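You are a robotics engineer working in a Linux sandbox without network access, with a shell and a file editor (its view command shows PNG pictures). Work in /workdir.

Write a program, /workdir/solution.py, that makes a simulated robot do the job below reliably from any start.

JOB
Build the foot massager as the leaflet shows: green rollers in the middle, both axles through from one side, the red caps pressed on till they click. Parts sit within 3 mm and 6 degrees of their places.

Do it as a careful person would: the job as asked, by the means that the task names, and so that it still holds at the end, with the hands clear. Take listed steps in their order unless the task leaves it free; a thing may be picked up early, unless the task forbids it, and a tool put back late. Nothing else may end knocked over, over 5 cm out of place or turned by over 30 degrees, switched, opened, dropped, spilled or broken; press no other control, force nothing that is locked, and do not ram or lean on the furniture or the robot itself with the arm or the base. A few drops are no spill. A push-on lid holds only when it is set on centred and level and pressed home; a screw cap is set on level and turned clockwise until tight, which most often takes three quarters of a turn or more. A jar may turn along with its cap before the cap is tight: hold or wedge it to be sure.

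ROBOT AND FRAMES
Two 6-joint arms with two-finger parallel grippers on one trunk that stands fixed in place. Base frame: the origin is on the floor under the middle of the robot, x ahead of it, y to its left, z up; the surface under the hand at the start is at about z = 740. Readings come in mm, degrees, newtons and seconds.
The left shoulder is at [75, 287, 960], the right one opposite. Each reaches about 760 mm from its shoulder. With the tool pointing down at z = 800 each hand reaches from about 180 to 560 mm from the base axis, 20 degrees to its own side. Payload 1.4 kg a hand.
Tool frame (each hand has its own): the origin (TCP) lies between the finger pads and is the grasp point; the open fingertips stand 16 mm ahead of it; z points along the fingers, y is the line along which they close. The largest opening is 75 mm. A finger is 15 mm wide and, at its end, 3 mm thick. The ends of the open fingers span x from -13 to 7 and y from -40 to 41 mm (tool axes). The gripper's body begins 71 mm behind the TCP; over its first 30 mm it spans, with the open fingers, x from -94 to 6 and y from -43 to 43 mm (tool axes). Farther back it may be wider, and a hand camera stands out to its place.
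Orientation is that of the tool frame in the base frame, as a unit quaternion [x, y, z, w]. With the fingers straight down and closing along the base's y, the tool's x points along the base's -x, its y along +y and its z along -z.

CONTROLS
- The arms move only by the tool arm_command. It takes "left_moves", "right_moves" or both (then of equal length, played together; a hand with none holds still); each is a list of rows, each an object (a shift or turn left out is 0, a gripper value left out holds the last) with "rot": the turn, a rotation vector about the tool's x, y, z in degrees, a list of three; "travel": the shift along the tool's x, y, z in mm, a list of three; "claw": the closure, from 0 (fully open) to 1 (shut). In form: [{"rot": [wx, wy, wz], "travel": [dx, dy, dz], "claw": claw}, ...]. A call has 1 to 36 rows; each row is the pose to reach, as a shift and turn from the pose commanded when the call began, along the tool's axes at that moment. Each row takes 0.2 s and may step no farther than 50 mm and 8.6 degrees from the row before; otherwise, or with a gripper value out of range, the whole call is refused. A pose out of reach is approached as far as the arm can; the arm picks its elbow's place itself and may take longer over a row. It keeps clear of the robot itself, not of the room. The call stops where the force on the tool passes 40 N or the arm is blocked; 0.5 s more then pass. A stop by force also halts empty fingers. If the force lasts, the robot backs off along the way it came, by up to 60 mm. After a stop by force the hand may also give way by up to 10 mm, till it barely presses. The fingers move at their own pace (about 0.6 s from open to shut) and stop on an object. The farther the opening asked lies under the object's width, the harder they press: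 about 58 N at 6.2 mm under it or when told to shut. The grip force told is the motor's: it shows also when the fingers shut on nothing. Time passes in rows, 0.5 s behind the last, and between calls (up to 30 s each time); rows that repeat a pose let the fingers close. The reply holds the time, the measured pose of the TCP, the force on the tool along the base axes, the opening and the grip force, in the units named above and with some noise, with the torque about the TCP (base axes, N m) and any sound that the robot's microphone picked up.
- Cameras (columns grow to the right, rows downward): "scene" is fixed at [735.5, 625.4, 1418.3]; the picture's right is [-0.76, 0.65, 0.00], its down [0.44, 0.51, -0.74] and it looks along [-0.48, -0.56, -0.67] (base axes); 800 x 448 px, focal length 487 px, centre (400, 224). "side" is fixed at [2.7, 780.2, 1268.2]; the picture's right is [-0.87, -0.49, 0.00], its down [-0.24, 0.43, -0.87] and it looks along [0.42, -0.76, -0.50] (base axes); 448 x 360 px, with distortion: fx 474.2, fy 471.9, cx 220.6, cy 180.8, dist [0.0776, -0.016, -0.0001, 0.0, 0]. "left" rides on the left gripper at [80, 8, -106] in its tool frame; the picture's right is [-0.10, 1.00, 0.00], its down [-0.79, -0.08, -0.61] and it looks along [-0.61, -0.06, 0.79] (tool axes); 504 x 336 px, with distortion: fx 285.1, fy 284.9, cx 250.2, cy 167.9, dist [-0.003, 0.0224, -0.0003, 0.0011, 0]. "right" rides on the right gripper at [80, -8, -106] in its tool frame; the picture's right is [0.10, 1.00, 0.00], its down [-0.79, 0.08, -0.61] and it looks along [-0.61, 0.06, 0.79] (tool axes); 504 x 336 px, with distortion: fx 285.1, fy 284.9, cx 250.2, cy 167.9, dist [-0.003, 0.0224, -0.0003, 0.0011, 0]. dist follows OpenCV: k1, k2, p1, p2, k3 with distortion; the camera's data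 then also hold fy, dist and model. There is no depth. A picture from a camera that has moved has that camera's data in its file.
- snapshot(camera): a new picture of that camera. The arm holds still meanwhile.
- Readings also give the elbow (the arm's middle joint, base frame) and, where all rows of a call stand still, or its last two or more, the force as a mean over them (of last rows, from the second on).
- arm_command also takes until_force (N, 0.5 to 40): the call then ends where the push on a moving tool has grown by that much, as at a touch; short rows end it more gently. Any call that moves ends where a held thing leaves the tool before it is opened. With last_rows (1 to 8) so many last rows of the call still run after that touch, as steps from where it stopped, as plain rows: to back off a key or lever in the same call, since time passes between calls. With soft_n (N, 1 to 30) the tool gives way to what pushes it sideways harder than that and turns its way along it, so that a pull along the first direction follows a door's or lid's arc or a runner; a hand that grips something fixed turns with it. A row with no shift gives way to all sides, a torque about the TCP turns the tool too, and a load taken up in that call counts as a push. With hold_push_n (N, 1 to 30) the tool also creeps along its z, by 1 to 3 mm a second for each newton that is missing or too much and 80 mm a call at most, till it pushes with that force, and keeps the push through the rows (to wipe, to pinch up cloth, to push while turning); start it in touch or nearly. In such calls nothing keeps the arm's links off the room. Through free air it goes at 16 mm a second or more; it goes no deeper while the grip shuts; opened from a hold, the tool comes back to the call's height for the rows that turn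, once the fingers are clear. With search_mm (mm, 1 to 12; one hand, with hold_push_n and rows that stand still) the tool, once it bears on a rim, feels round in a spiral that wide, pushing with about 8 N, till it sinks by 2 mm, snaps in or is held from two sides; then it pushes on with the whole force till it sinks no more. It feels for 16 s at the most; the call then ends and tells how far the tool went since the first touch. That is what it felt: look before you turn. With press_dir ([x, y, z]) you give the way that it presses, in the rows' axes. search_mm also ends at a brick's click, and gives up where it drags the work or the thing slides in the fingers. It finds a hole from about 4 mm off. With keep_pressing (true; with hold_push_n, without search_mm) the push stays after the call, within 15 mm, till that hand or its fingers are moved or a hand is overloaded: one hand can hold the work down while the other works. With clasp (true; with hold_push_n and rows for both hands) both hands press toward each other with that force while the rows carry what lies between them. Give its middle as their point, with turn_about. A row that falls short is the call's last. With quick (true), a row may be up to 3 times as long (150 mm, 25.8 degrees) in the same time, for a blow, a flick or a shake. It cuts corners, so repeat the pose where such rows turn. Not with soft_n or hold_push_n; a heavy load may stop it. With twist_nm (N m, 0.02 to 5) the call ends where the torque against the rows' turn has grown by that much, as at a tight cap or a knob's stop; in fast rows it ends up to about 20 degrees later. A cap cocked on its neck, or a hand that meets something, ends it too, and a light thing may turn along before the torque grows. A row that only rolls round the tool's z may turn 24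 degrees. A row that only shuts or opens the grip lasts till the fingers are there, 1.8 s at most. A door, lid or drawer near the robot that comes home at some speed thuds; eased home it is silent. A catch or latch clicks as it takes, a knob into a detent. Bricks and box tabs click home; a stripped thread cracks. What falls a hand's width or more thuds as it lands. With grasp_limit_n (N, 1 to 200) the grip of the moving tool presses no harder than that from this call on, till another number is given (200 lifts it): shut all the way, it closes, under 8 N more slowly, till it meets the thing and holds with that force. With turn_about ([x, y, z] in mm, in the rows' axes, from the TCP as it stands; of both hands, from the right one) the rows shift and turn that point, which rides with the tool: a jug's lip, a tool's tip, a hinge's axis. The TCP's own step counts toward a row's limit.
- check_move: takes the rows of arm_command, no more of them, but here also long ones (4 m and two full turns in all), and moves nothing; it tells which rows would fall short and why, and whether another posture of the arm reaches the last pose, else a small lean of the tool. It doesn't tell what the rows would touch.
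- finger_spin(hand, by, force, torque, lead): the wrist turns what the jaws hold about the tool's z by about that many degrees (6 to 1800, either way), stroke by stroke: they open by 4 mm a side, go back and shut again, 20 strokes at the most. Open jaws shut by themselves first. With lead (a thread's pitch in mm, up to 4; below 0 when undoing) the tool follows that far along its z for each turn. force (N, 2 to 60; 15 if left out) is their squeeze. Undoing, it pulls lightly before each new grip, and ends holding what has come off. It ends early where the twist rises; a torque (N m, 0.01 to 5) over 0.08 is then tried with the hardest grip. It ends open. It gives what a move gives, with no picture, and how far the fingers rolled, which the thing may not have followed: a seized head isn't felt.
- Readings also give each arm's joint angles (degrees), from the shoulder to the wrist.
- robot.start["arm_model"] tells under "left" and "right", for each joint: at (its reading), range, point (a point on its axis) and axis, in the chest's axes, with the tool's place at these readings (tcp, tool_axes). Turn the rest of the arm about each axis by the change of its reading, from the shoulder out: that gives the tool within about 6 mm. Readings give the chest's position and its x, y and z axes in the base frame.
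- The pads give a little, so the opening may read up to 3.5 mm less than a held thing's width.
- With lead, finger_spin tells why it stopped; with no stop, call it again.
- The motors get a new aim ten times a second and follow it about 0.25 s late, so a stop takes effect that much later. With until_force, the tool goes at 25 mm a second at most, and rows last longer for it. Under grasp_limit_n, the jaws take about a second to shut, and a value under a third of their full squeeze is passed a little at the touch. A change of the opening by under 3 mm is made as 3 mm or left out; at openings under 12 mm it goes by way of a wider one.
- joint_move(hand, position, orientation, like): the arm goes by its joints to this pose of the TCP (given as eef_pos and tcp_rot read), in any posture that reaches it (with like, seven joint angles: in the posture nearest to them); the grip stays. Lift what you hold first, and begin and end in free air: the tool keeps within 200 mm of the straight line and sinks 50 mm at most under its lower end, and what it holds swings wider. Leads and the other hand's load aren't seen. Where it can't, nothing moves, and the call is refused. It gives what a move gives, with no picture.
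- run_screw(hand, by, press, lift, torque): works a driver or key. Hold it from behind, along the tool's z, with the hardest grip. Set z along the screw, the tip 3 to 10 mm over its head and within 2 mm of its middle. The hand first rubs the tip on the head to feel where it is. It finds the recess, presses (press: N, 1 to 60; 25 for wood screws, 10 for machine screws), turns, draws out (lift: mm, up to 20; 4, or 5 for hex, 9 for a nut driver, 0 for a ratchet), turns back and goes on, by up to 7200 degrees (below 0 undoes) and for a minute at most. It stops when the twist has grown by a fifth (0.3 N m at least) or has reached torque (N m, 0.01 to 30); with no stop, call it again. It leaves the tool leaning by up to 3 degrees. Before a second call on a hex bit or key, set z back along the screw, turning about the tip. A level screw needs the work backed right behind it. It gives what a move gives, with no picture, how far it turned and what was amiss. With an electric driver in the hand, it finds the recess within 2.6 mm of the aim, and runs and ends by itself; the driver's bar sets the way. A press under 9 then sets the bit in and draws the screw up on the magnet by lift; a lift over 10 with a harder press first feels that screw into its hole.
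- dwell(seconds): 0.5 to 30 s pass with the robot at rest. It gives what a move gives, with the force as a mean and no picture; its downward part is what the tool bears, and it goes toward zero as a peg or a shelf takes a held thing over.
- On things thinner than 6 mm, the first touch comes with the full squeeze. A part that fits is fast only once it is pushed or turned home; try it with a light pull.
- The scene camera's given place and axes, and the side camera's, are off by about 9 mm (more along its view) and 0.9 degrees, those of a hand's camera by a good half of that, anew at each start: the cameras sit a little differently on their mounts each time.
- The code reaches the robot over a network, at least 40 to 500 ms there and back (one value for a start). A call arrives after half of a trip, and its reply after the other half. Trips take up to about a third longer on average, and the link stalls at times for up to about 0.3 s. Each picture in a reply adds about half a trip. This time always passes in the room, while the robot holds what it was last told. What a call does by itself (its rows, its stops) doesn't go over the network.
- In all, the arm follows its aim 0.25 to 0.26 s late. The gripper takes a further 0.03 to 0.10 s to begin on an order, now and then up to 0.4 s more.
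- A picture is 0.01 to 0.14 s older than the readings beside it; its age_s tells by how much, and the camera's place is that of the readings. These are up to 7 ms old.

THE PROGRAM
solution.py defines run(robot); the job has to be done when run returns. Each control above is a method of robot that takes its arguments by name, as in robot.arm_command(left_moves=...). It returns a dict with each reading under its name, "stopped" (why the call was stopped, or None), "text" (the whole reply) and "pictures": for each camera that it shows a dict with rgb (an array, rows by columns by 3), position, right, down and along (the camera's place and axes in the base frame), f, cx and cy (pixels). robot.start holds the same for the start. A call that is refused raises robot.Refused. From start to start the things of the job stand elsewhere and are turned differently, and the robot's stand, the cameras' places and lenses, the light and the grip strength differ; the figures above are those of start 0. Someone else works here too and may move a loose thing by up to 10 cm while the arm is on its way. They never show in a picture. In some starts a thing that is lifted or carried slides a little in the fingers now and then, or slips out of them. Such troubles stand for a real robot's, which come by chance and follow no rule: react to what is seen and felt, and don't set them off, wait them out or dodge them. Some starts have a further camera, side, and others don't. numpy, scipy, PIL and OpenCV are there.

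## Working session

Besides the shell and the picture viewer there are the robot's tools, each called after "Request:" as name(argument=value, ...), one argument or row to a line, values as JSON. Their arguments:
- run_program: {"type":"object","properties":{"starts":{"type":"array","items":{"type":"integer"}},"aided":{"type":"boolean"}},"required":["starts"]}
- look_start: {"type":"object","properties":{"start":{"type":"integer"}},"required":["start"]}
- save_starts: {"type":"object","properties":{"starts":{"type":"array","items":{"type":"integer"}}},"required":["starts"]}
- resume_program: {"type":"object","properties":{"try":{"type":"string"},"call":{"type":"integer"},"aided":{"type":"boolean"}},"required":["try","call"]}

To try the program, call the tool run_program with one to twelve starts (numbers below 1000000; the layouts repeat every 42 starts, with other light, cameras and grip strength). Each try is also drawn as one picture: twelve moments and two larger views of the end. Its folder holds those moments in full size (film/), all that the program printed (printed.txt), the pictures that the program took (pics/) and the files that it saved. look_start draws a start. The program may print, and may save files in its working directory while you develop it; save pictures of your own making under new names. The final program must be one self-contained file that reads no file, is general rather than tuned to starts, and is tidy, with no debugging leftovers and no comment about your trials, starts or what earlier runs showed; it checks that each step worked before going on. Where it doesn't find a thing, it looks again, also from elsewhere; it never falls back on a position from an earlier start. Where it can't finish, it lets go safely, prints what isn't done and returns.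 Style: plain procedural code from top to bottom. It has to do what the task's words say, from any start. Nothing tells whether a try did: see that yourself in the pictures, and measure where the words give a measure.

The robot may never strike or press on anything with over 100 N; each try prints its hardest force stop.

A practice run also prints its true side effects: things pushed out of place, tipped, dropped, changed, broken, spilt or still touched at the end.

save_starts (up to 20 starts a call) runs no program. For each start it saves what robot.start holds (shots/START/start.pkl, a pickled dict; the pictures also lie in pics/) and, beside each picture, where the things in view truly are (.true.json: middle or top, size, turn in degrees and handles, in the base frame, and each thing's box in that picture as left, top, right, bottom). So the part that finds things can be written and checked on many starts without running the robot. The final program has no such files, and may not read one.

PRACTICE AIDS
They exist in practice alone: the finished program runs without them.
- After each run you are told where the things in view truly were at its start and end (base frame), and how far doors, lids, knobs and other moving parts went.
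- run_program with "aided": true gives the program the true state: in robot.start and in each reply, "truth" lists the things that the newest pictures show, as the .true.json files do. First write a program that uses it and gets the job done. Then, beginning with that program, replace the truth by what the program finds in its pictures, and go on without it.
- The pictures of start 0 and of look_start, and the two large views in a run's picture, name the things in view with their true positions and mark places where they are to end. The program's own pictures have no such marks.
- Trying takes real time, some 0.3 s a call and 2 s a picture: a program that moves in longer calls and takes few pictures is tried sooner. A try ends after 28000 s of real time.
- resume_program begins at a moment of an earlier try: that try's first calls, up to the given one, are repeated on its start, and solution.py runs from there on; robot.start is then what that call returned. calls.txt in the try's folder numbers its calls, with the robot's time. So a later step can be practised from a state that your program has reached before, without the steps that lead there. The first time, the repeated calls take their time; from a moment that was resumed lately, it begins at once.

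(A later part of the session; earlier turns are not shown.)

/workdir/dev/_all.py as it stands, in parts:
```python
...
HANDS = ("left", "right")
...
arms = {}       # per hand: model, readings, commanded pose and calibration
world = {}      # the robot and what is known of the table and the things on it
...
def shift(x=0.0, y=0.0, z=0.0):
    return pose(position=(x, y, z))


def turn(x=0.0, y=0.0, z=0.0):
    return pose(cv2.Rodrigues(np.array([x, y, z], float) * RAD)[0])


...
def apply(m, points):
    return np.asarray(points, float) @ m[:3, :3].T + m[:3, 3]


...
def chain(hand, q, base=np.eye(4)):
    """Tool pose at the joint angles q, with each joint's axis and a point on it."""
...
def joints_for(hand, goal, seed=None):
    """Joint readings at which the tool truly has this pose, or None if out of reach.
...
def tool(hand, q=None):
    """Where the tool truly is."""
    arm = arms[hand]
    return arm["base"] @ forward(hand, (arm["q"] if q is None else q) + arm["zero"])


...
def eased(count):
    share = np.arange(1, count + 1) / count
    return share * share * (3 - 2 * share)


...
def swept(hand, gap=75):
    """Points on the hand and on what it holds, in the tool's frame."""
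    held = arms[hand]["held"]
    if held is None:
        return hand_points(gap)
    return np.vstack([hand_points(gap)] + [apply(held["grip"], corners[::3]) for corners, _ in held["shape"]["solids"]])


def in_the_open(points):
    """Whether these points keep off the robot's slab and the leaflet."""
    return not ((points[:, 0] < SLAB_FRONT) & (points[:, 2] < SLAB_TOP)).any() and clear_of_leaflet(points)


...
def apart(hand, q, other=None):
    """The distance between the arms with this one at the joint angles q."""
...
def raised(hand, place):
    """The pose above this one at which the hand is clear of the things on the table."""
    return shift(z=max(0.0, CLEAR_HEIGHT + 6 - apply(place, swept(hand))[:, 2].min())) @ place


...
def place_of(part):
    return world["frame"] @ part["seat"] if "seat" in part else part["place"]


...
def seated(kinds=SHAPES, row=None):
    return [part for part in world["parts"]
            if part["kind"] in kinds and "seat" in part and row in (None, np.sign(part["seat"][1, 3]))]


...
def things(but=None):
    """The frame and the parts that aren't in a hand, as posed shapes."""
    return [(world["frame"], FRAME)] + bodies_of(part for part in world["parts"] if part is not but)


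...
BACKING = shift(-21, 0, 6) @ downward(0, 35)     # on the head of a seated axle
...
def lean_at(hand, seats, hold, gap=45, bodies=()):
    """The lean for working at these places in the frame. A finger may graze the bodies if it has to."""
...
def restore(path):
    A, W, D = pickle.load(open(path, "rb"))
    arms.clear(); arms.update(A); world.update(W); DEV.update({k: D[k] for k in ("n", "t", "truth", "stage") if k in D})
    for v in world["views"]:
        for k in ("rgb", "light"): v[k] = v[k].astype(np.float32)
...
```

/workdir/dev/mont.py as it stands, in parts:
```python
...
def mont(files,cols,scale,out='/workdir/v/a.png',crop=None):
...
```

View /tmp/a.png

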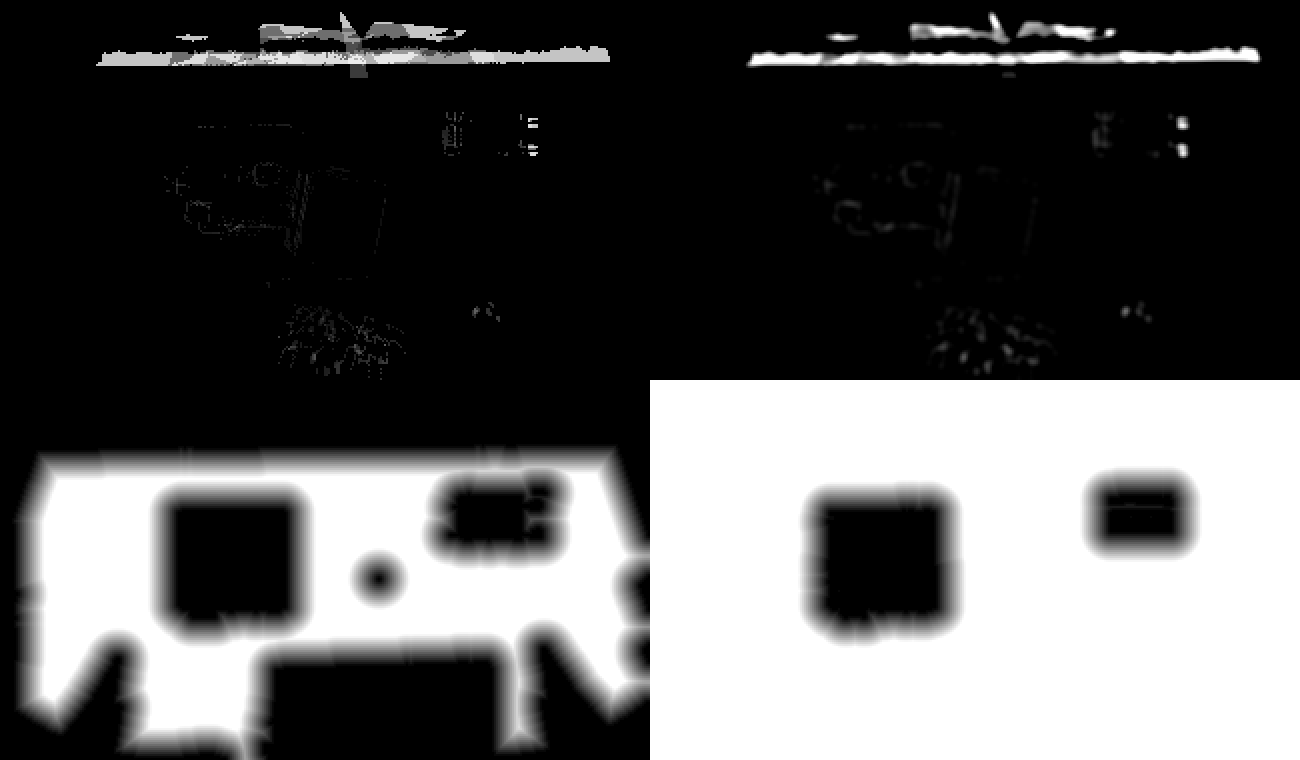

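View /tmp/b.png

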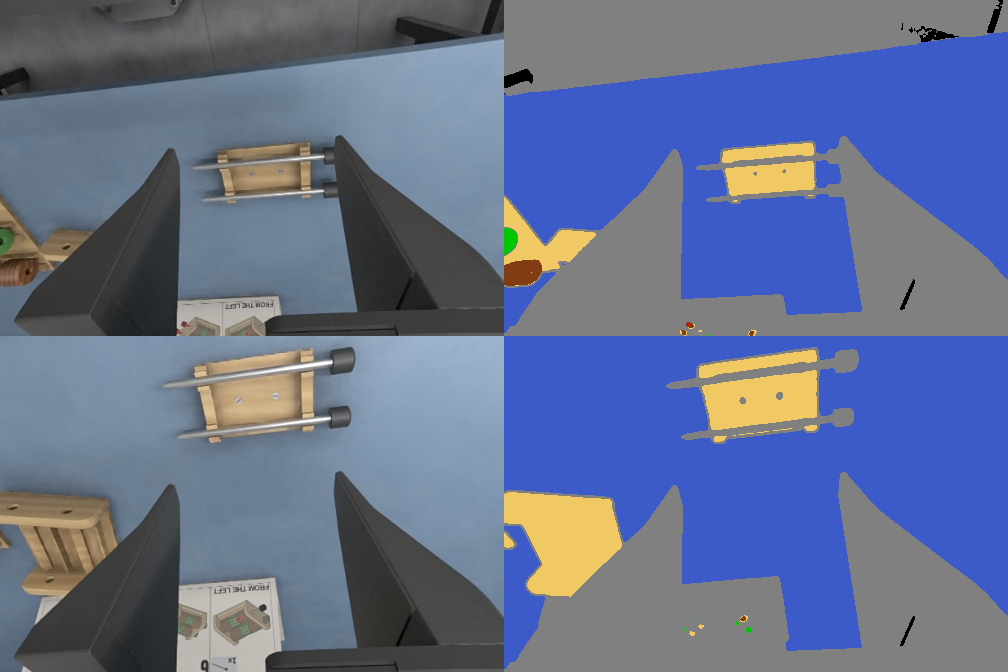

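```bash
cd /workdir && ./lg 041_start34 | awk -F'[[ ]' '($2>=305 && $2<=335) || ($2>=380 && $2<=420)' | cut -c1-250 | head -70; grep -A1 MISHAP runs/041_start34/log.txt | cut -c1-500
```

```text
[306 551s] close look brown 162 0.94 2 [ 5.8  3.2  9.5  0.   0.  -0.6]
[311 559s] shut right 42.90
[311 559s] grasped 0.00 [-0.1 -1.5 -1.6 -0.   0.   0. ]
[317 575s] frame seen right 106 0.98 [-0.1 -0.9 -0.4  0.1  0.1 -0. ]
[317 575s] held seen 0 1 33 0.51 0 [ 0.  -0.1  0.8  0.   0.2 -0. ]
[317 575s] held seen 4 1 30 0.51 0 [-0.1 -0.1  1.3  0.   4.1  0. ]
[317 575s] held seen -4 1 32 0.49 0 [ 0.3 -0.1  0.2  0.  -3.8 -0. ]
[317 575s] held seen 8 1 29 0.53 0 [-0.2 -0.   1.6  0.   7.7  0. ]
[317 575s] held seen -8 1 23 0.38 0 [ 0.6 -0.1 -0.4  0.  -7.9 -0. ]
[317 575s] held seen 12 1 32 0.57 1 [-0.3  0.   1.8  0.  11.5  0. ]
[317 575s] held seen -12 1 28 0.47 0 [  1.1  -0.1  -1.3   0.  -11.9  -0. ]
[317 575s] held seen 17 1 26 0.46 0 [-0.8 -0.1 -0.   0.  17.   0. ]
[317 575s] held seen -17 1 25 0.42 0 [  2.   -0.1  -2.3   0.  -16.9  -0. ]
[317 575s] held seen 22 1 27 0.53 0 [-1.3 -0.1 -0.8  0.  22.   0. ]
[317 575s] held seen 28 1 27 0.53 0 [-1.9 -0.1 -1.5  0.  28.   0. ]
[317 575s] held seen 34 1 25 0.48 0 [-2.7 -0.1 -2.2  0.  34.   0.1]
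[317 575s]    look left 0 12 -15 1.17
[319 580s] frame seen left 85 0.82 [ 1.7 -0.1 -0.2  0.4 -0.2  0.1]
[319 580s] held seen 0 1 9 0.53 0 [ 0.  -0.2  1.8  0.  -0.4 -0. ]
[319 580s] held seen 4 1 8 0.62 0 [-0.4 -0.3  1.7 -0.   3.7 -0. ]
[319 580s] held seen -4 1 9 0.50 0 [ 0.7 -0.   0.8  0.  -4.3 -0. ]
[319 580s] held seen 8 1 6 0.40 0 [-0.5 -0.  -0.7  0.   8.   0. ]
[319 580s] held seen -8 1 8 0.44 0 [ 0.9  0.   0.6  0.  -8.1 -0. ]
[319 580s] held seen 12 1 9 0.90 0 [-1.1 -0.6  2.2 -0.  11.6 -0. ]
[319 580s] held seen -12 1 9 0.47 0 [  1.5   0.1   0.2  -0.  -11.8   0. ]
[319 580s] held seen 17 1 9 0.69 0 [-1.3 -0.7  1.8 -0.  16.7 -0. ]
[319 580s] held seen -17 1 9 0.45 0 [  1.5   0.3  -0.2  -0.  -16.4   0.1]
[319 580s] held seen 22 1 6 0.50 0 [-2.  -0.7  1.4 -0.  21.7 -0.1]
[319 580s] held seen 28 1 0 0.00 0 [-2.2 -0.  -2.  -0.  28.   0. ]
[319 580s] held seen 34 1 0 0.00 0 [-2.8  0.  -2.3  0.  34.   0. ]
[319 580s]    look left 0 12 -30 1.17
[320 584s] HALT None ['left hand out of reach, approached as far as the arm can: row 11 (row 11: the arm would meet the other arm; short by 5.0 mm and 2.0 degrees)']
[320 584s] MISHAP the left hand was stopped on its way 
[321 585s] HALT None ['right hand out of reach, approached as far as the arm can: row 1 (row 1: the arm would meet the other arm; short by 16.0 mm and 2.0 degrees)']
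[325 592s] frame seen right 126 0.98 [-0.1 -0.5 -0.2  0.1  0.  -0. ]
[325 592s] held seen 0 1 26 0.40 0 [ 0.  -0.1  0.9 -0.   0.1  0. ]
[325 592s] held seen 4 1 30 0.48 0 [-0.1 -0.1  1.3  0.   4.   0. ]
[325 592s] held seen -4 1 26 0.39 0 [ 0.2 -0.   0.5  0.  -3.9 -0. ]
[325 592s] held seen 8 1 29 0.50 0 [-0.2 -0.   1.6  0.   7.7  0. ]
[325 592s] held seen -8 1 24 0.39 0 [ 0.6 -0.1 -0.1  0.  -7.9 -0. ]
[325 592s] held seen 12 1 24 0.42 0 [-0.4 -0.   1.2  0.  11.6  0. ]
[325 592s] held seen -12 1 19 0.25 0 [  0.6   0.    1.1   0.  -12.    0. ]
[325 592s] held seen 17 1 23 0.39 0 [-0.7 -0.   0.4  0.  16.9  0. ]
[325 592s] held seen -17 1 23 0.28 0 [  0.8   0.    1.6   0.  -17.    0. ]
[325 592s] held seen 22 1 21 0.40 0 [-1.6  0.  -1.7 -0.  22.   0. ]
[325 592s] held seen 28 1 23 0.40 0 [-1.6 -0.  -1.   0.  28.   0. ]
[325 592s] held seen 34 1 22 0.39 0 [-2.8  0.  -2.3 -0.  34.   0. ]
[325 592s]    look left -20 12 0 1.17
[327 598s] frame seen left 86 0.91 [ 0.2  0.5  0.3  0.3 -0.1  0.1]
[327 598s] held seen 0 1 6 0.40 0 [-0.  0.  0. -0. -0. -0.]
[327 598s] held seen 4 1 0 0.00 0 [-0.2  0.  -0.3 -0.   4.   0. ]
[327 598s] held seen -4 1 6 0.35 0 [ 0.2  0.   0.4 -0.  -4.  -0. ]
[327 598s] held seen 8 1 4 0.25 0 [-0.5  0.  -0.7 -0.   8.  -0. ]
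[327 598s] held seen -8 1 0 0.00 0 [ 0.4  0.   0.7 -0.  -8.  -0. ]
[327 598s] held seen 12 1 6 0.40 0 [-0.8 -0.  -1.  -0.  12.  -0. ]
[327 598s] held seen -12 1 0 0.00 0 [  0.5   0.    1.3   0.  -12.1  -0. ]
[327 598s] held seen 17 1 7 0.47 0 [-1.4 -0.4  0.1 -0.  16.8 -0. ]
[327 598s] held seen -17 1 0 0.00 0 [  0.8  -0.    1.6  -0.  -17.   -0. ]
[327 598s] held seen 22 1 4 0.29 0 [-1.6  0.  -1.7  0.  22.  -0. ]
[327 598s] held seen 28 1 0 0.00 0 [-2.2  0.  -2.  -0.  28.  -0. ]
[327 598s] held seen 34 1 0 0.00 0 [-2.8 -0.  -2.3 -0.  34.  -0. ]
[327 598s]    look left 0 12 -30 1.17
[329 602s] frame seen left 82 0.98 [-0.7  0.1  0.4  0.1  0.5  0. ]
[329 602s] held seen 0 1 20 0.87 1 [ 1.  -1.1  1.3 -0.  -0.2 -0. ]
[332 606s]    settle right [2.2 1.2 1.1 0.5]
[334 608s]    settle right [3.5 2.5]
[384 687s]    settle right [3.7 0.9]
[384 687s] laid 0 0 [ -1.1 -33.7  33.5]
[386 691s] TRUTH frame [381.0, -54.0, 767.0] 266.0 ribb[-36.4  32.5  34. ] stud[ -0.7 -33.1  34. ] ribb[41.9 32.  34. ] ribb[ 41.4 -33.2  33. ] stud[ 2.8 32.3 34. ] ribb[-41.8 -33.   33. ] s
[386 691s]    look right 0 0 0 1
[320 584s] MISHAP the left hand was stopped on its way 
 ['  File "solution.py", line 840, in travel', '    raise Mishap("the " + hand + " hand was stopped on its way")'] frame [381.0, -54.0, 767.0] 266.0 ribb[-36.4  32.5  34. ] ribb[41.9 32.  34. ] ribb[ 36.4 -32.5  83. ]89 stud[ 2.8 32.3 34. ] ribb[-41.8 -33.   33. ] stee[-4.3 32.8 35. ]
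--
[393 706s] MISHAP the left hand was stopped on its way 
 ['  File "solution.py", line 840, in travel', '    raise Mishap("the " + hand + " hand was stopped on its way")'] frame [381.0, -54.0, 767.0] 266.0 ribb[-36.4  32.5  34. ] stud[ -0.7 -33.1  34. ] ribb[41.9 32.  34. ] ribb[ 41.4 -33.2  33. ] stud[ 2.8 32.3 34. ] ribb[-41.8 -33.   33. ] stee[-4.3 32.8 35. ]
--
[405 728s] MISHAP the left hand was stopped on its way 
 ['  File "solution.py", line 840, in travel', '    raise Mishap("the " + hand + " hand was stopped on its way")'] frame [381.0, -54.0, 767.0] 266.0 ribb[-36.4  32.5  34. ] stud[ -0.7 -33.1  34. ] ribb[41.9 32.  34. ] ribb[ 41.4 -33.2  33. ] stud[ 2.8 32.3 34. ] ribb[-41.8 -33.   33. ] stee[-4.3 32.8 35. ]
```

```bash
cd /workdir && ./lg 041_start5 | awk -F'[[ ]' '($2>=699 && $2<=750)' | cut -c1-250 | grep -v squeeze | head -70; tail -5 runs/041_start26/log.txt | cut -c1-200; cat runs/041_start26/printed.txt | tail -5; cat src/h_frame.py
```

```text
[699 1259s] TEXT ['heard: snap']
[700 1263s] eased [ 3.9 -1.2 -1.1  0.5  0.4 -0.6] [-5.3 -0.6  0.1  0.3 -0.6  0.2] [-3.4, 0.6, -0.4] [0.3, 0.2, 1.4]
[705 1273s] TRUTH frame [355.0, 125.0, 767.0] -112.0 ribb[42.6 33.4 34. ] stud[  3.6 -33.   34. ] ribb[ 42.6 -33.5  34. ] ribb[-35.  -33.5  34. ] stud[ 3.  32.5 34. ] ribb[-36.   32.9  34. ]
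[707 1282s]    look right 0 0 0 1
[711 1294s] close look cap 87 1.00 2 [ 1.7 -1.9  2.5  0.   0.   2. ]
[711 1294s]    hollow 70.42847 66.95664
[716 1303s]    settle right [1.5 0.9]
[717 1305s] shut right 20.80
[717 1305s] grasped 0.00 [ 0.   1.1 -0.8  0.6  0.  -0. ]
[721 1313s] frame seen right 123 1.00 [ 0.1 -0.6  0.4  0.   0.1 -0.2]
[721 1313s]    look left 0 0 -15 1
[723 1318s]    look left 0 0 0 1
[725 1324s] frame seen left 122 0.84 [ 0.9  1.2 -0.7 -0.  -0.6 -0.3]
[725 1324s] frame seen left 87 0.80 [ 0.1  0.2 -1.   0.1 -0.9 -0. ]
[725 1324s] held seen 0 2 36 1.00 2 [-0.4 -0.6 -0.6 -0.  -0.7 -0.1]
[725 1324s] TRUTH frame [355.0, 125.0, 767.0] -112.0 stee[ -3.6 -33.8  35. ] stee[-2.3 32.5 35. ] axle[87. 33. 35.] axle[119.  -32.8  66. ] thought [118.8 -33.2  65.2]
[725 1324s] MISHAP there is no free way for the left hand 
[731 1339s] frame seen right 120 0.97 [-0.3 -0.   0.3  0.1  0.2  0. ]
[731 1339s]    look left -20 0 -15 1
[733 1344s]    look left 0 0 0 1
[735 1348s] frame seen left 95 0.83 [ 0.8  0.6 -0.5  0.1 -0.6 -0.2]
[735 1348s] frame seen left 120 0.85 [ 0.4  0.5 -0.8  0.2 -0.6 -0. ]
[735 1348s] held seen 0 2 41 0.98 2 [ 0.4 -0.2 -0.2 -0.  -0.9 -0.1]
[735 1348s] TRUTH frame [355.0, 125.0, 767.0] -112.0 stee[ -3.6 -33.8  35. ] stee[-2.3 32.5 35. ] axle[87. 33. 35.] axle[120.3 -33.4  69. ]89 thought [119.2 -34.2  68.3]
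[735 1348s] MISHAP there is no free way for the left hand 
[740 1362s] frame seen right 124 0.98 [-0.4 -0.6 -0.1  0.1  0.2  0.1]
[740 1362s]    look left 0 0 -15 1
[742 1367s]    look left 0 0 15 1
[744 1373s] frame seen left 97 0.85 [ 0.5 -0.6 -0.5 -0.1 -0.5 -0.2]
[744 1373s] frame seen left 130 0.86 [ 0.4 -0.1 -0.3  0.5 -0.4 -0. ]
[744 1373s] held seen 0 2 40 0.98 2 [-0.3 -0.1  0.2  0.  -1.  -0.1]
[744 1373s] TRUTH frame [355.0, 125.0, 767.0] -112.0 stee[ -3.6 -33.8  35. ] stee[-2.3 32.5 35. ] axle[87. 33. 35.] axle[118.  -33.2  67. ]88 thought [117.3 -33.4  67.1]
[746 1379s] frame seen left 120 0.88 [-0.6 -1.7  0.6 -0.5 -0.1  0.1]
[746 1379s]    home axle [(np.int64(34), np.float64(0.89), np.float64(-1.4)), (np.int64(34), np.float64(0.89), np.float64(-1.6)), (np.int64(34), np.float64(0.89), np.float64(-1.8)), (np.int6
[748 1383s]    settle left [2.4 0.9]
[679 1048s]    look right 0 0 0 1
[681 1051s] frame seen right 138 0.99 [ 0.7 -0.8  0.4 -0.2  0.1  0.2]
[681 1051s]    seated brown [-42.8  33. ] 49 0.92 [ 3.8 -0.3 -0.  -0.   0.1 -0.4] 
[681 1051s]    seated brown [39.4 33. ] 33 0.63 [-0.4 -0.4  0.1  0.  -0.   0.1] 
[684 1059s] frame seen right 149 1.00 [-0.4 -0.   0.   0.1 -0.   0.1]
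Mishap: the rollers don't stay in their cradles
Mishap: the frame isn't where it was
# ---------------------------------------------------------------- grips and the place of work

# The tool's pose on a level part. The axle is held with the camera on the side of its tip, and the
# cap high up, above the slats of its cradle.
HOLD = {"brown": shift(-5, 0, 5) @ downward(0, 20), "green": shift(-5, 0, 5) @ downward(0, 20),
        "cap": shift(-10, 0, 11.5) @ downward(0, 35), "axle": shift(-12, 0, 7) @ downward(180, -15)}
BACKING = shift(-21, 0, 6) @ downward(0, 35)     # on the head of a seated axle
WORKER = {"brown": "right", "green": "right", "cap": "right", "axle": "left"}
LEANS = (0, 8, -8, 16, -16, 24, -24, 32, -32)
AMPLE_ROOM = 9                                   # degrees from a joint's stop
ROWS = (1, -1)
ROLLERS = ("brown", "green")
PITCH = 40.7                                     # from one roller to the next
OUTER_SEAT = CHEEK_IN - ROLLER_LENGTH / 2        # of a roller that touches its cheek
AXLE_TRAVEL = SHAFT_LENGTH + 18
FOOTPRINT = np.array([(x, y, 0) for x in np.linspace(-76, 76, 9) for y in np.linspace(-70, 70, 9)])
CORRIDOR = np.array([(x, y, 0) for x in np.arange(-280, -76, 12) for y in np.linspace(-53, 53, 9)])
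ENDS = np.array([(x, y, 0) for x in (-100, -88, 88, 100) for y in np.linspace(-53, 53, 9)])
LONGEST_LEVER = 395                              # at which a shoulder can still press a cap on


def seat(kind, row, x=0.0):
    """A part's place in the frame, whose x is the way that the axles go in. x shifts the part along it."""
    if kind == "axle":
        return shift(x - CHEEK_OUT, row * ROW, BORE)
    if kind == "cap":
        return shift(x + CHEEK_OUT + CAP_LENGTH / 2, row * ROW, BORE + 0.5) @ turn(z=180)
    return shift(x, row * ROW, BORE - 1) @ turn(z=180)


def room_for(hand, tools, gap, bodies=()):
    """Degrees that the joints have to spare at these poses, or 0 if the hand would touch something."""
    room = 90.0
    for each in tools:
        q = joints_for(hand, each)
        if q is None:
            return 0.0
        room = min(room, joint_room(hand, q))
    points = np.vstack([apply(each, hand_points(gap)) for each in tools])
    return room if aloft(points, TABLE_Z) and clearance(points, bodies) > 0 else 0.0


def lean_merit(hand, places, hold, gap, bodies, lean):
    """How well the hand can hold a part at these places, rolled by lean about its axis, or 0 if not at all.

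    The hand has to get there from above the first of them.
    """
    above = shift(z=max(0, CLEAR_HEIGHT + 6 + ROLLER_RADIUS - places[0][2, 3])) @ places[0]
    tools = [place @ turn(x=lean) @ hold for place in (above, *places)]
    room = room_for(hand, tools[1:], gap, bodies)
    return min(room, AMPLE_ROOM) + 0.3 * (40 - abs(lean)) if room > 3 and room_for(hand, tools[:1], gap) else 0


def best_lean(hand, places, hold, gap=45, bodies=()):
    """The roll about a part's axis, as slight as leaves the joints some room, for holding it there, or None."""
    best, most = None, 0
    for lean in LEANS:
        if most >= AMPLE_ROOM + 0.3 * (40 - abs(lean)):
            break
        merit = lean_merit(hand, places, hold, gap, bodies, lean)
        if merit > most:
            best, most = lean, merit
    return best


def lean_at(hand, seats, hold, gap=45, bodies=()):
    """The lean for working at these places in the frame. A finger may graze the bodies if it has to."""
    places = [world["frame"] @ each for each in seats]
    for avoided in (bodies, ()):
        lean = best_lean(hand, places, hold, gap, avoided)
        if lean is not None:
            return lean
    raise Mishap("the " + hand + " hand has no room at the frame")


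def threaded():
    return len(seated(["axle"])) == len(ROWS)


def within_reach(frame, spare):
    """Whether the hands can fit every part with the frame standing there, with some lean to spare."""
    jobs = [("left", "axle", HOLD["axle"], -AXLE_TRAVEL - 10, 10, 32),
            ("right", "brown", HOLD["brown"], OUTER_SEAT, -OUTER_SEAT, 16),
            ("right", "cap", HOLD["cap"], 40, -10, 24), ("left", "axle", BACKING, -25, 10, 32)]
    for (hand, kind, hold, first, last, most), row in itertools.product(jobs[threaded():], ROWS):
        lean = best_lean(hand, [frame @ seat(kind, row, x) for x in (first, last)], hold)
        if lean is None or abs(lean) > most - spare:
            return False
    return True


def obstacles():
    """A map of the distance to the tray, the rack, the leaflet and the loose parts."""
    layer = np.minimum(world["stock"], world["leaflet"] - 10)
    for part in loose():
        shaft = [(apply(part["place"], (x, 0, 0)), 4) for x in range(0, 171, 8) if part["kind"] == "axle"]
        for point, radius in [(middle_of(part), 1.2 * RADIUS[part["kind"]] + part.get("berth", 0))] + shaft:
            layer = np.minimum(layer, norm(GRID - point[:2], axis=2) - radius)
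    return layer


def leverage(frames):
    """The longest lever that a push along an axle has about a shoulder, for each place of the frame."""
    return ROW + np.max([abs(((frames[:, :2, 3] - arms[hand]["points"][0, :2]) * frames[:, :2, 1]).sum(1))
                         for hand in HANDS], 0)


def work_cost(frames):
    """How unsuitable places of the frame are: far from the shoulders, askew, cramped, or far to draw it to."""
    def placed(points):
        return points @ frames[:, :3, :3].transpose(0, 2, 1) + frames[:, None, :3, 3]

    layer = obstacles()
    rim = on_map(world["room"], placed(0.8 * FOOTPRINT)).min(1)
    room, ends = (on_map(layer, placed(points), 99).min(1) for points in (FOOTPRINT, ENDS if threaded() else CORRIDOR))
    cost = (wrap(np.arctan2(frames[:, 1, 0], frames[:, 0, 0]) / RAD + 95) / 20) ** 2
    cost += threaded() * (np.maximum(leverage(frames) - LONGEST_LEVER + 40, 0) / 20) ** 2
    cost += bool(seated()) * (norm(frames[:, :2, 3] - world["frame"][:2, 3], axis=1) / 80) ** 2
    for hand, xs in (("left", (-100, -100 if threaded() else -270)), ("right", (-20, 100))):
        grips = placed(np.array([(x, row * ROW, 0) for x in xs for row in ROWS]))
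        cost += (np.maximum(norm(grips[..., :2] - arms[hand]["points"][0, :2], axis=2).max(1) - 380, 0) / 70) ** 2
    cost += sum((np.maximum(ample - have, 0) / 15) ** 2 for ample, have in ((50, rim), (35, room), (28, ends)))
    return np.where((rim > 5) & (room > 6) & (ends > 4), cost, np.inf)


def choose_work_place():
    frames = np.array([on_table(x, y, yaw) for x in range(280, 620, 10) for y in range(-120, 240, 10)
                       for yaw in range(-130, -69, 5)])
    cost = work_cost(frames)
    best = np.argsort(cost)[:min(300, np.isfinite(cost).sum())]
    for _, spare, i in sorted((cost[i] - spare / 2, spare, i) for i in best for spare in (8, 0)):
        if within_reach(frames[i], spare):
            say("work place", frames[i][:2, 3], yaw_of(frames[i]), cost[i], cost.min(), spare)  #D
            return frames[i]
    raise Mishap("there is no place to work within reach of both hands")


# ---------------------------------------------------------------- moving the frame

CHEEK_HOLDS = [shift(side * (CHEEK_IN + CHEEK_OUT) / 2, 0, 40) @ downward(heading, pitch)
               for side in (1, -1) for heading in (90, -90) for pitch in (0, 15, 30, -15)]
CHEEK_GAP = 44
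HALTS = ((1, 1), (1, 0.5), (0.5, 0.5), (1, 0), (0.5, 0))      # shares of the way and of the turn


def carry_plan(goal):
    """A hand, its hold on a cheek and the frame's places on the way to the goal, or to a halt before it.

    A frame with parts in it is taken by the top of the cheek, and drawn over the table.
    """
    start, room, loaded = world["frame"], obstacles(), bool(seated())
    spin = wrap(yaw_of(goal) - yaw_of(start), 360 if loaded else 180)
    spins = [spin] if loaded else [spin, spin - 180 * np.sign(spin)]
    holds = [shift(z=17 * loaded) @ hold for hold in CHEEK_HOLDS]
    for (shifted, turned), whole, delay in itertools.product(HALTS, spins, (1, 3)):
        places = [flat(*(start[:3, 3] + (goal - start)[:3, 3] * shifted * share),
                       yaw_of(start) + whole * turned * share ** delay) for share in np.linspace(0, 1, 9)]
        footprints = np.array([apply(place, FOOTPRINT) for place in places])
        least = min(12, on_map(world["leaflet"], footprints[0]).min() - 3)
        if on_map(world["leaflet"], footprints).min() < least or on_map(room, footprints[-1]).min() < 6:
            continue
        if on_map(world["room"], apply(places[-1], 0.8 * FOOTPRINT)).min() < 5:
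            continue
        lift = shift(z=0 if loaded else 14 if on_map(room, footprints[1:]).min() > 8 else 62)
        places = [start] + [lift @ place for place in places] + places[-1:]
        stops = [shift(z=45) @ start, *places, shift(z=45) @ places[-1]]
        options = [(room_for(hand, [place @ hold for place in stops], 45), hand, hold)
                   for hand in HANDS if not arms[hand]["held"] for hold in holds
                   if clearance(apply(start @ hold, hand_points(CHEEK_GAP)), things()[1:]) > 0]
        options = [(min(15, spare) - 25 * hold[2, 2], hand, hold) for spare, hand, hold in options if spare]
        if options:
            say("carry", shifted, turned, whole, delay, lift[2, 3], max(options, key=lambda option: option[0])[:2], max(options, key=lambda option: option[0])[2][:3, 2])  #D
            return *max(options, key=lambda option: option[0])[1:], places
    raise Mishap("neither hand can move the frame")


def touched_frame(place=None):
    """The frame may have moved: the next pictures tell afresh where it stands."""
    add_stand(world["frame"] if place is None else place)


def see_frame(hand, heading=None, x=0):
    """Look at the frame, from further sides if need be, and over the whole table at last."""
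    park(OTHER[hand])
    middle = apply(world["frame"], (x, 0, 25))
    heading = bearing(hand, middle) if heading is None else heading
    for swerve, tilt, distance in ((0, 25, 285), (40, 20, 380), (-40, 20, 380)):
        view = look(hand, middle, heading + swerve, tilt, distance, 23)
        if view and take_in_frame(view):
            return view
    if not find_frame(survey(hand) + survey(OTHER[hand])):
        raise Mishap("the frame is not to be seen")
    raise Mishap("the frame has moved far")


def haul(hand, q):
    """Reach these joint angles against the table's friction, and then let up."""
    arm = arms[hand]
    for _ in range(4):
        if gap_between(tool(hand), tool(hand, q))[0] > 4:
            command({hand: list(np.linspace(arm["aim"], arm["aim"] + 0.7 * (q - arm["q"]), 4)[1:])}, 1)
    command({hand: list(np.linspace(arm["aim"], arm["q"] + arm["droop"], 4)[1:])}, 1)


def carry_frame(goal):
    hand, hold, places = carry_plan(goal)
    see_frame(hand, yaw_of(places[0] @ hold @ turn(y=180)))
    if not close(places[0], world["frame"], 15, 8):
        return
    grasp = world["frame"] @ hold
    travel(hand, shift(z=45) @ grasp)
    set_gap(hand, CHEEK_GAP)
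    settle(hand, shift(z=45) @ grasp, 2)
    touched_frame()
    if creep(hand, grasp, 15) and shut(hand, CHEEK_OUT - CHEEK_IN):
        path = [arms[hand]["q"]]
        for place in places[1:-1]:
            path += line(hand, path[-1], place @ hold, 20)
        if not follow(hand, path[1:], touching=True):
            move(hand, pose(tool(hand)[:3, :3], np.r_[tool(hand)[:2, 3], grasp[2, 3]]), 4, touching=True)
        elif seated():
            haul(hand, path[-1])
        else:
            move(hand, shift(z=-1.5) @ places[-1] @ hold, 3, touching=True)
        say("carried", arms[hand]["gap"], to_step(inv(places[-1] @ hold) @ tool(hand)))  #D
        touched_frame(tool(hand) @ inv(hold))
    release(hand, CHEEK_GAP, (0, 0, 45))
    see_frame(hand)


def face_frame():
    """Call that way the frame's x which leads to the robot's right."""
    if world["frame"][1, 0] > 0 and not seated():
        touched_frame(world["frame"] @ turn(z=180))


def place_frame():
    """Bring the frame to where both hands can work on it."""
    goal = choose_work_place()
    for tolerance in (1.5, 3, 5, 8, 12, 20):
        face_frame()
        now, best = work_cost(np.array([world["frame"], goal]))
        say("frame at", world["stands"][-1], "cost", now, best)  #D
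        if close(world["frame"], goal, 6, 3) or now < best + tolerance and within_reach(world["frame"], 0):
            return
        carry_frame(goal)
    raise Mishap("the frame doesn't come to the place of work")
```

```bash
cd /workdir; ./lg 041_start34 | awk -F'[[ ]' '($2>=386 && $2<=425)' | cut -c1-200 | grep -v 'held seen' | head -50; ls runs/041_start34 | grep -e o317 -e o319 -e o325 -e o329 -e mishap; ls runs/041_start5 | grep mishap
```

```text
[386 691s] TRUTH frame [381.0, -54.0, 767.0] 266.0 ribb[-36.4  32.5  34. ] stud[ -0.7 -33.1  34. ] ribb[41.9 32.  34. ] ribb[ 41.4 -33.2  33. ] stud[ 2.8 32.3 34. ] ribb[-41.8 -33.   33. ] s
[386 691s]    look right 0 0 0 1
[388 696s] frame seen right 124 0.98 [-0.3  0.2 -0.4 -0.  -0.1 -0.1]
[388 696s]    look right 0 0 0 1
[390 699s] frame seen right 147 0.98 [ 1.   0.4  0.2  0.1 -0.3  0.1]
[390 699s]    seated brown [-35.9  33. ] 24 0.62 [-0.1  0.8 -0.   0.   0.   0.2] 
[390 699s]    seated brown [40.5 33. ] 31 0.91 [-1.5 -0.5 -0.  -0.  -0.  -0.8] 
[390 699s]    seated green [ 3.4 33. ] 44 1.00 [ 0.1  0.2 -0.   0.  -0.  -0.5] 
[390 699s]    seated brown [-42.4 -33. ] 55 0.87 [ 3.4  0.  -0.   0.   0.   0.7] 
[390 699s]    seated brown [ 40.4 -33. ] 52 0.96 [-1.4  0.5 -0.1 -0.  -0.1 -0.4] 
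[390 699s]    seated green [ -0.7 -33. ] 114 1.00 [ 0.7  0.3 -0.1  0.  -0.1 -0. ] 
[392 704s]    look left 0 0 0 1
[393 706s] HALT None ["left hand out of reach, approached as far as the arm can: row 6 (row 6: the arm would meet the robot's body; short by 6.0 mm and 1.0 degrees)"]
[393 706s] MISHAP the left hand was stopped on its way 
[396 711s]    look right 0 0 0 1
[398 715s] frame seen right 169 0.99 [-0.1 -0.3 -0.2  0.1  0.1 -0. ]
[398 715s]    look right 0 0 0 1
[400 718s] frame seen right 138 0.97 [ 0.  -0.3  0.2 -0.  -0.1  0.1]
[400 718s]    seated brown [-34.  33.] 20 0.57 [-1.8  0.4 -0.   0.   0.   0.2] 
[400 718s]    seated brown [42.7 33. ] 30 0.79 [-3.7  0.2 -0.  -0.  -0.   0.4] 
[400 718s]    seated green [ 3. 33.] 50 1.00 [ 0.3  0.3 -0.   0.  -0.   0.1] 
[400 718s]    seated brown [-40.5 -33. ] 41 0.89 [ 1.5  0.3 -0.1 -0.   0.   0.9] 
[400 718s]    seated brown [ 41.1 -33. ] 57 0.90 [-2.1  0.4 -0.1  0.  -0.  -1.4] 
[400 718s]    seated green [ -0.8 -33. ] 100 1.00 [ 0.2  0.2  0.   0.  -0.1  0.1] 
[402 724s]    look left 0 0 0 1
[405 728s] HALT None ["left hand out of reach, approached as far as the arm can: row 3 (row 3: the arm would meet the robot's body; short by 1.0 mm and 3.0 degrees)"]
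[405 728s] MISHAP the left hand was stopped on its way 
[408 733s]    look right 0 0 0 1
[410 737s] frame seen right 118 0.95 [-0.2 -0.4 -0.3 -0.1 -0.1 -0.1]
[410 737s]    look right 0 0 0 1
[412 740s] frame seen right 139 0.95 [ 0.4 -0.1  0.6 -0.2 -0.2  0.1]
[412 740s]    seated brown [-35.9  33. ] 27 0.68 [ 1.8  0.3 -0.   0.   0.   0.1] 
[412 740s]    seated brown [36.5 33. ] 25 0.81 [ 2.5 -0.3 -0.   0.  -0.  -0.7] 
[412 740s]    seated green [ 3.1 33. ] 45 1.00 [-0.1  0.1 -0.1  0.  -0.  -0. ] 
[412 740s]    seated brown [-43.4 -33. ] 41 0.77 [ 4.4 -0.5 -0.  -0.   0.  -0.7] 
[412 740s]    seated brown [ 36.5 -33. ] 37 0.86 [ 2.5  0.6 -0.   0.  -0.  -0.4] 
[412 740s]    seated green [ -0.9 -33. ] 88 0.98 [ 0.1  0.1 -0.2  0.   0.1 -0.3] 
[414 745s]    look left 0 0 0 1
[418 752s] close look axle 336 0.96 2 [ 2.7 -5.1 10.5  0.   1.2  0.2]
[423 760s] shut left 20.80
[423 760s] grasped -0.00 [ 0.1 -0.3 -0.5  0.2  0.2 -0.1]
o317_held0.jpg
o319_held0.jpg
o325_held0.jpg
o329_held0.jpg
state_mishap320.pkl
state_mishap393.pkl
state_mishap405.pkl
state_mishap103.pkl
state_mishap132.pkl
state_mishap149.pkl
state_mishap173.pkl
state_mishap200.pkl
state_mishap725.pkl
state_mishap735.pkl
```

```bash
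cd /workdir && cat src/a_geom.py; cat dev/ed.py; cat build.py; cat dev/mont.py
```

```text
"""Assemble the foot massager with two soft arms, guided by the hand cameras.

Lengths are in mm and angles in degrees. Poses are 4x4 matrices in the base frame, and
every part has its axis along its own x.
"""
import contextlib
import itertools
import re

import cv2
import numpy as np
from numpy.linalg import inv, norm
from scipy import ndimage
from scipy.spatial import ConvexHull, cKDTree
from scipy.spatial.transform import Rotation

HANDS = ("left", "right")
SIDE = {"left": 1, "right": -1}
OTHER = {"left": "right", "right": "left"}
JOINTS = [0, 1, 3, 4, 5, 6]
RAD = np.pi / 180

arms = {}       # per hand: model, readings, commanded pose and calibration
world = {}      # the robot and what is known of the table and the things on it


class Mishap(Exception):
    """A step went wrong."""


# ---------------------------------------------------------------- poses

def pose(rotation=np.eye(3), position=(0, 0, 0)):
    m = np.eye(4)
    m[:3, :3] = rotation
    m[:3, 3] = position
    return m


def shift(x=0.0, y=0.0, z=0.0):
    return pose(position=(x, y, z))


def turn(x=0.0, y=0.0, z=0.0):
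    return pose(cv2.Rodrigues(np.array([x, y, z], float) * RAD)[0])


def to_pose(step):
    """Pose from a shift and a rotation vector."""
    return pose(turn(*step[3:])[:3, :3], step[:3])


def to_step(m):
    return np.r_[m[:3, 3], Rotation.from_matrix(m[:3, :3]).as_rotvec(degrees=True)]


def apply(m, points):
    return np.asarray(points, float) @ m[:3, :3].T + m[:3, 3]


def flat(x, y, z, yaw):
    return shift(x, y, z) @ turn(z=yaw)


def yaw_of(m):
    return np.arctan2(m[1, 0], m[0, 0]) / RAD


def wrap(angle, period=360):
    return (angle + period / 2) % period - period / 2


def between(a, b, share):
    step = to_step(inv(a) @ b)
    return a @ to_pose(step * share)


def gap_between(a, b):
    """Distance and angle from one pose to another."""
    step = to_step(inv(a) @ b)
    return norm(step[:3]), norm(step[3:])


def close(a, b, distance, angle):
    return max(np.divide(gap_between(a, b), (distance, angle))) <= 1


def level(m):
    """The pose turned about its own x until its y is horizontal and its z points up."""
    across = np.cross((0, 0, 1), m[:3, 0])
    if norm(across) < 0.1:
        return m
    across /= norm(across)
    return pose(np.column_stack([m[:3, 0], across, np.cross(m[:3, 0], across)]), m[:3, 3])


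def downward(heading=0.0, pitch=0.0, lean=0.0):
    """Fingers down, camera looking along heading; pitch tips the fingers that way."""
    return turn(z=heading) @ turn(x=lean) @ turn(y=-pitch) @ turn(y=180)


# ---------------------------------------------------------------- kinematics

BACKLASH = 0.16     # of the first joint, either way


def cross_matrix(v):
    return np.array([[0, -v[2], v[1]], [v[2], 0, -v[0]], [-v[1], v[0], 0]])


def set_up_arm(hand, start):
    model = start["arm_model"][hand]
    chest = np.array(start["chest position"], float)
    axes = np.array(model["axis"], float)[JOINTS]
    axes /= norm(axes, axis=1, keepdims=True)
    points = np.array(model["point"], float)[JOINTS] + chest
    twists = np.zeros((6, 4, 4))
    for twist, axis, point in zip(twists, axes, points):
        twist[:3, :3] = cross_matrix(axis)
        twist[:3, 3] = np.cross(point, axis)
    home = pose(Rotation.from_matrix(np.array(model["tool_axes"]).T).as_matrix(),
                np.array(model["tcp"]) + chest)
    arms[hand] = dict(axes=axes, points=points, twists=twists, squares=twists @ twists, home=home,
                      at=np.array(model["at"], float)[JOINTS],
                      limits=np.array(model["range"], float)[JOINTS],
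                      mount=inv(home) @ given_camera(start["pictures"][hand]), command=home,
                      zero=np.zeros(6), mount_error=np.zeros(6), base_error=np.zeros(6), base=np.eye(4),
                      droop=np.zeros(6), play=np.zeros(6), claw=0.0, held=None, parked=False)
    arms[hand].update(q=arms[hand]["at"].copy(), aim=arms[hand]["at"].copy())


def given_camera(picture):
    axes = np.array([picture["right"], picture["down"], picture["along"]], float).T
    return pose(Rotation.from_matrix(axes).as_matrix(), picture["position"])


def chain(hand, q, base=np.eye(4)):
    """Tool pose at the joint angles q, with each joint's axis and a point on it."""
    arm = arms[hand]
    angle = ((q - arm["at"]) * RAD)[:, None, None]
    links = np.eye(4) + np.sin(angle) * arm["twists"] + (1 - np.cos(angle)) * arm["squares"]
    links[0] = base @ links[0]
    for i in range(1, 6):
        links[i] = links[i - 1] @ links[i]
    axes = np.einsum("nij,nj->ni", links[:, :3, :3], arm["axes"])
    points = np.einsum("nij,nj->ni", links[:, :3, :3], arm["points"]) + links[:, :3, 3]
    return links[5] @ arm["home"], axes, points


def forward(hand, q):
    return chain(hand, q)[0]


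def jacobian(axes, points, at):
    """Shift of the point `at` and turn, per degree of each joint."""
    return np.vstack([np.cross(axes, at - points).T * RAD, axes.T])


def inverse(hand, goal, seed):
    """Joint angles near seed that give the pose, or None."""
    q = np.array(seed, float)
    for _ in range(25):
        now, axes, points = chain(hand, q)
        error = np.r_[goal[:3, 3] - now[:3, 3],
                      cv2.Rodrigues(goal[:3, :3] @ now[:3, :3].T)[0].ravel() / RAD]
        if abs(error).max() < 0.01:
            return q
        step = np.linalg.lstsq(jacobian(axes, points, now[:3, 3]), error, rcond=1e-5)[0]
        q += step / max(1, abs(step).max() / 25)
    return None


def joints_for(hand, goal, seed=None):
    """Joint readings at which the tool truly has this pose, or None if out of reach.

    A pose that is planned afresh, without a seed, has to leave room for corrections.
    """
    arm = arms[hand]
    goal = inv(arm["base"]) @ goal
    room, elbow = (2.5, 40) if seed is None else (0.5, 20)
    if seed is None:
        way = goal[:3, 3] - arm["points"][0]
        swing = np.arctan2(way[1], way[0]) / RAD
        heading = np.arctan2(-goal[0, 1], goal[1, 1]) / RAD
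        seed = np.array([swing * arm["axes"][0, 2], 35, 90, 55, 90,
                         wrap(heading - swing) * np.sign(arm["axes"][5, 2])])
    q = inverse(hand, goal, seed + arm["zero"])
    if q is None or joint_room(hand, q - arm["zero"], elbow) < room:
        return None
    return q - arm["zero"]


def joint_room(hand, q, elbow=40):
    """Degrees to the nearest joint stop, or to this angle of a nearly stretched elbow."""
    limits = arms[hand]["limits"]
    return min((q - limits[:, 0]).min(), (limits[:, 1] - q).min(), q[2] - elbow)


def tool(hand, q=None):
    """Where the tool truly is."""
    arm = arms[hand]
    return arm["base"] @ forward(hand, (arm["q"] if q is None else q) + arm["zero"])


def mount(hand):
    return arms[hand]["mount"] @ to_pose(arms[hand]["mount_error"])


def note(reply):
    """Keep the readings of a reply."""
    for hand in HANDS:
        arm = arms[hand]
        q = np.array(reply[hand + "_joint angles"], float)[JOINTS]
        now, axes, points = chain(hand, q)
        q += np.linalg.pinv(jacobian(axes, points, now[:3, 3])[:3]) @ (reply[hand + "_eef_pos"] - now[:3, 3])
        arm["play"][0] = np.clip(arm["q"][0] - q[0], -BACKLASH, BACKLASH)
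        arm["q"] = q + arm["play"]
        arm["gap"] = reply[hand + "_finger_gap"]
    for heard in re.findall("heard:.*", reply.get("text", "")):
        world["sounds"] += re.findall("snap|click|pop", heard)
    return reply


def sub(f,a,b,n=1):
    f='/workdir/'+(f if '.' in f else 'src/'+f+'.py')
    s=open(f).read(); assert s.count(a)>=1,(f,a); open(f,'w').write(s.replace(a,b) if n==0 else s.replace(a,b,n))
def redef(f,name,new):
    """replace a top-level def"""
    import re
    f='/workdir/'+(f if '.' in f else 'src/'+f+'.py');s=open(f).read();a=s.index('def '+name+'(')
    m=re.search(r'\n\n\n(?=\S)',s[a:]);b=a+m.start() if m else len(s.rstrip())
    open(f,'w').write(s[:a]+new.strip('\n')+s[b:] if new.strip() else s[:a]+s[b+3:])
"""build.py final | dev [extra.py]"""
import sys,glob,re
src=''.join(open(f).read() for f in sorted(glob.glob('/workdir/src/*.py')))
if sys.argv[1]=='final':
    src=''.join(l for l in src.splitlines(True) if not l.rstrip().endswith('#D')).rstrip()+'\n'
else:
    src+=open('/workdir/dev/devkit.py').read()
    opt=dict(a.split('=') for a in sys.argv[2:])
    src+=f"RESUME={opt.get('resume') and glob.glob('/workdir/runs/'+opt['resume'].replace(':','*/state_')+'.pkl')[0]!r}\nSTOP={opt.get('stop')!r}\n"
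    if opt.get('resume'):
        import pickle;f=glob.glob('/workdir/runs/'+opt['resume'].replace(':','*/state_')+'.pkl')[0];print(f,'call',pickle.load(open(f,'rb'))[2]['n'])
    src+=open('/workdir/dev/'+opt.get('main','main.py')).read()
compile(src,'solution.py','exec')
open('/workdir/solution.py','w').write(src)
print(len(src.splitlines()),'lines')
import sys,glob
from PIL import Image, ImageDraw
def mont(files,cols,scale,out='/workdir/v/a.png',crop=None):
    ims=[Image.open(f).convert('RGB') if isinstance(f,str) else Image.fromarray(f) for f in files]
    if crop: ims=[i.crop(crop) for i in ims]
    ims=[i.resize((int(i.width*scale),int(i.height*scale)),Image.LANCZOS) for i in ims]
    w=max(i.width for i in ims);h=max(i.height for i in ims)
    W=Image.new('RGB',(w*cols,h*((len(ims)+cols-1)//cols)))
    for k,i in enumerate(ims):
        if isinstance(files[k],str): ImageDraw.Draw(i).text((3,3),files[k].split('/')[-1],fill=(255,255,0))
        W.paste(i,((k%cols)*w,(k//cols)*h))
    W.save(out)
if __name__=='__main__':
    d=glob.glob(f'/workdir/runs/{sys.argv[1]}*')[0]
    cols=int(sys.argv[2]);sc=float(sys.argv[3])
    al=[f for f in sorted(glob.glob(f'{d}/pics/*.png'),key=lambda f:int(f.split('/')[-1].split('_')[0])) if '/000_' not in f]
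    fs=[al[int(a)] for a in sys.argv[4:]]
    mont(fs,cols,sc)
```

```bash
cd /workdir && python3 - <<'E'
import sys; sys.path.insert(0,'/workdir/dev')
from lib import *
d='/workdir/runs/041_start34/'
mont([d+'o317_held0.jpg',d+'o319_held0.jpg',d+'o325_held0.jpg',d+'o329_held0.jpg'],2,0.75,'/tmp/a.png')
for n in (320,393,405):
    restore(d+f'state_mishap{n}.pkl'); world['failures']=0
    for h in HANDS:
        now,axes,pts=chain(h,arms[h]['q']+arms[h]['zero'],arms[h]['base'])
        P=apply(now,swept(h))
        print(n,h,'q',arms[h]['q'],'tool',now[:3,3],now[:3,2],'min x',P[P[:,0].argmin()],'wrist',pts[4],'elbow',pts[2])
    print('apart',apart('left',arms['left']['q']))
d='/workdir/runs/041_start5/'
restore(d+'state_mishap725.pkl'); world['failures']=0
part=seated(['axle'],-1)[0]
lean = lean_at('left', [part["seat"] @ shift(x) for x in (-25, 0)], BACKING, 40, things()[:1])
g=place_of(part) @ turn(x=lean) @ shift(-25, 0, 45) @ BACKING
over=raised('left',g); end=joints_for('left',over)
print(lean,over[:3,3],end,apart('left',end),apart('left',arms['left']['q']), arms['left']['q'])
start=arms['left']['q']; points=swept('left')
shares=eased(10)
for back in (0,10,20,40):
    path = [start + (end - start) * share - np.eye(6)[1] * back * np.sin(np.pi * share) for share in shares]
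    print(back,[(int(apart('left',q)),int(apply(tool('left',q),points)[:,2].min()),in_the_open(apply(tool('left',q),points))) for q in path])
E
grep -n -i -e "robot's body" -e 'other arm' runs/0[34]*/log.txt | cut -c1-200 | head -30
```

```text
320 left q [33.88 32.1  70.47 78.77 60.38 -0.9 ] tool [314.36  26.32 968.5 ] [-0.28 -0.39 -0.88] min x [ 235.03  102.   1062.14] wrist [ 428.46   43.19 1114.59] elbow [ 187.68  207.03 1185.93]
320 right q [ 34.37  19.38 117.43  28.03  72.69 -50.19] tool [341.43 -97.14 826.38] [ 0.02  0.34 -0.94] min x [ 275.86 -142.37  946.58] wrist [ 372.69  -90.39 1006.43] elbow [ 152.51 -236.76 1210.1 ]
apart 25.813761160474208
393 left q [ -1.62  -5.28 142.3   39.77  89.87  10.21] tool [236.95 298.29 843.73] [ 0.08  0.02 -1.  ] min x [114.67 307.73 969.71] wrist [ 306.47  304.3  1016.15] elbow [  50.8   297.12 1225.72]
393 right q [ -7.    -2.31 120.36  59.38  88.27  -8.29] tool [ 272.32 -331.38  921.25] [ 0.01 -0.   -1.  ] min x [ 163.35 -299.01 1055.38] wrist [ 354.3  -335.79 1088.22] elbow [  72.6  -298.33 1225.12]
apart 504.2828214895894
405 left q [ -1.7   -6.39 144.96  38.25  88.06  -8.49] tool [227.69 307.47 837.57] [ 0.08 -0.01 -1.  ] min x [105.97 292.95 963.61] wrist [ 297.5   304.51 1009.97] elbow [  45.68  297.01 1225.18]
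405 right q [ -6.94  -2.15 120.3   59.45  88.4   -8.2 ] tool [ 272.2  -331.48  920.98] [ 0.   -0.01 -1.  ] min x [ 163.7  -362.76 1055.75] wrist [ 354.74 -335.56 1087.68] elbow [  73.34 -298.39 1225.12]
apart 504.16179735539095
runs/039_start10/log.txt:621:[712 1108s] HALT None ['right hand out of reach, approached as far as the arm can: row 1 (row 1: the arm would meet the other arm; short by 7.0 mm and 2.0 degrees)']
runs/039_start10/log.txt:627:[714 1112s] HALT stopped in row 1 (left hand): the arm was blocked (hand on something outside); the commanded pose is now the measured one ['left hand out of reach, approa
runs/041_start34/log.txt:341:[320 584s] HALT None ['left hand out of reach, approached as far as the arm can: row 11 (row 11: the arm would meet the other arm; short by 5.0 mm and 2.0 degrees)']
runs/041_start34/log.txt:345:[321 585s] HALT None ['right hand out of reach, approached as far as the arm can: row 1 (row 1: the arm would meet the other arm; short by 16.0 mm and 2.0 degrees)']
runs/041_start34/log.txt:444:[393 706s] HALT None ["left hand out of reach, approached as far as the arm can: row 6 (row 6: the arm would meet the robot's body; short by 6.0 mm and 1.0 degrees)"]
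runs/041_start34/log.txt:459:[405 728s] HALT None ["left hand out of reach, approached as far as the arm can: row 3 (row 3: the arm would meet the robot's body; short by 1.0 mm and 3.0 degrees)"]Traceback (most recent call last):
  File "<stdin>", line 18, in <module>
  File "/workdir/dev/_all.py", line 786, in apart
    now, _, joints = chain(each, angles + arms[each]["zero"], arms[each]["base"])
                                 ~~~~~~~^~~~~~~~~~~~~~~~~~~~
TypeError: unsupported operand type(s) for +: 'NoneType' and 'float'
```

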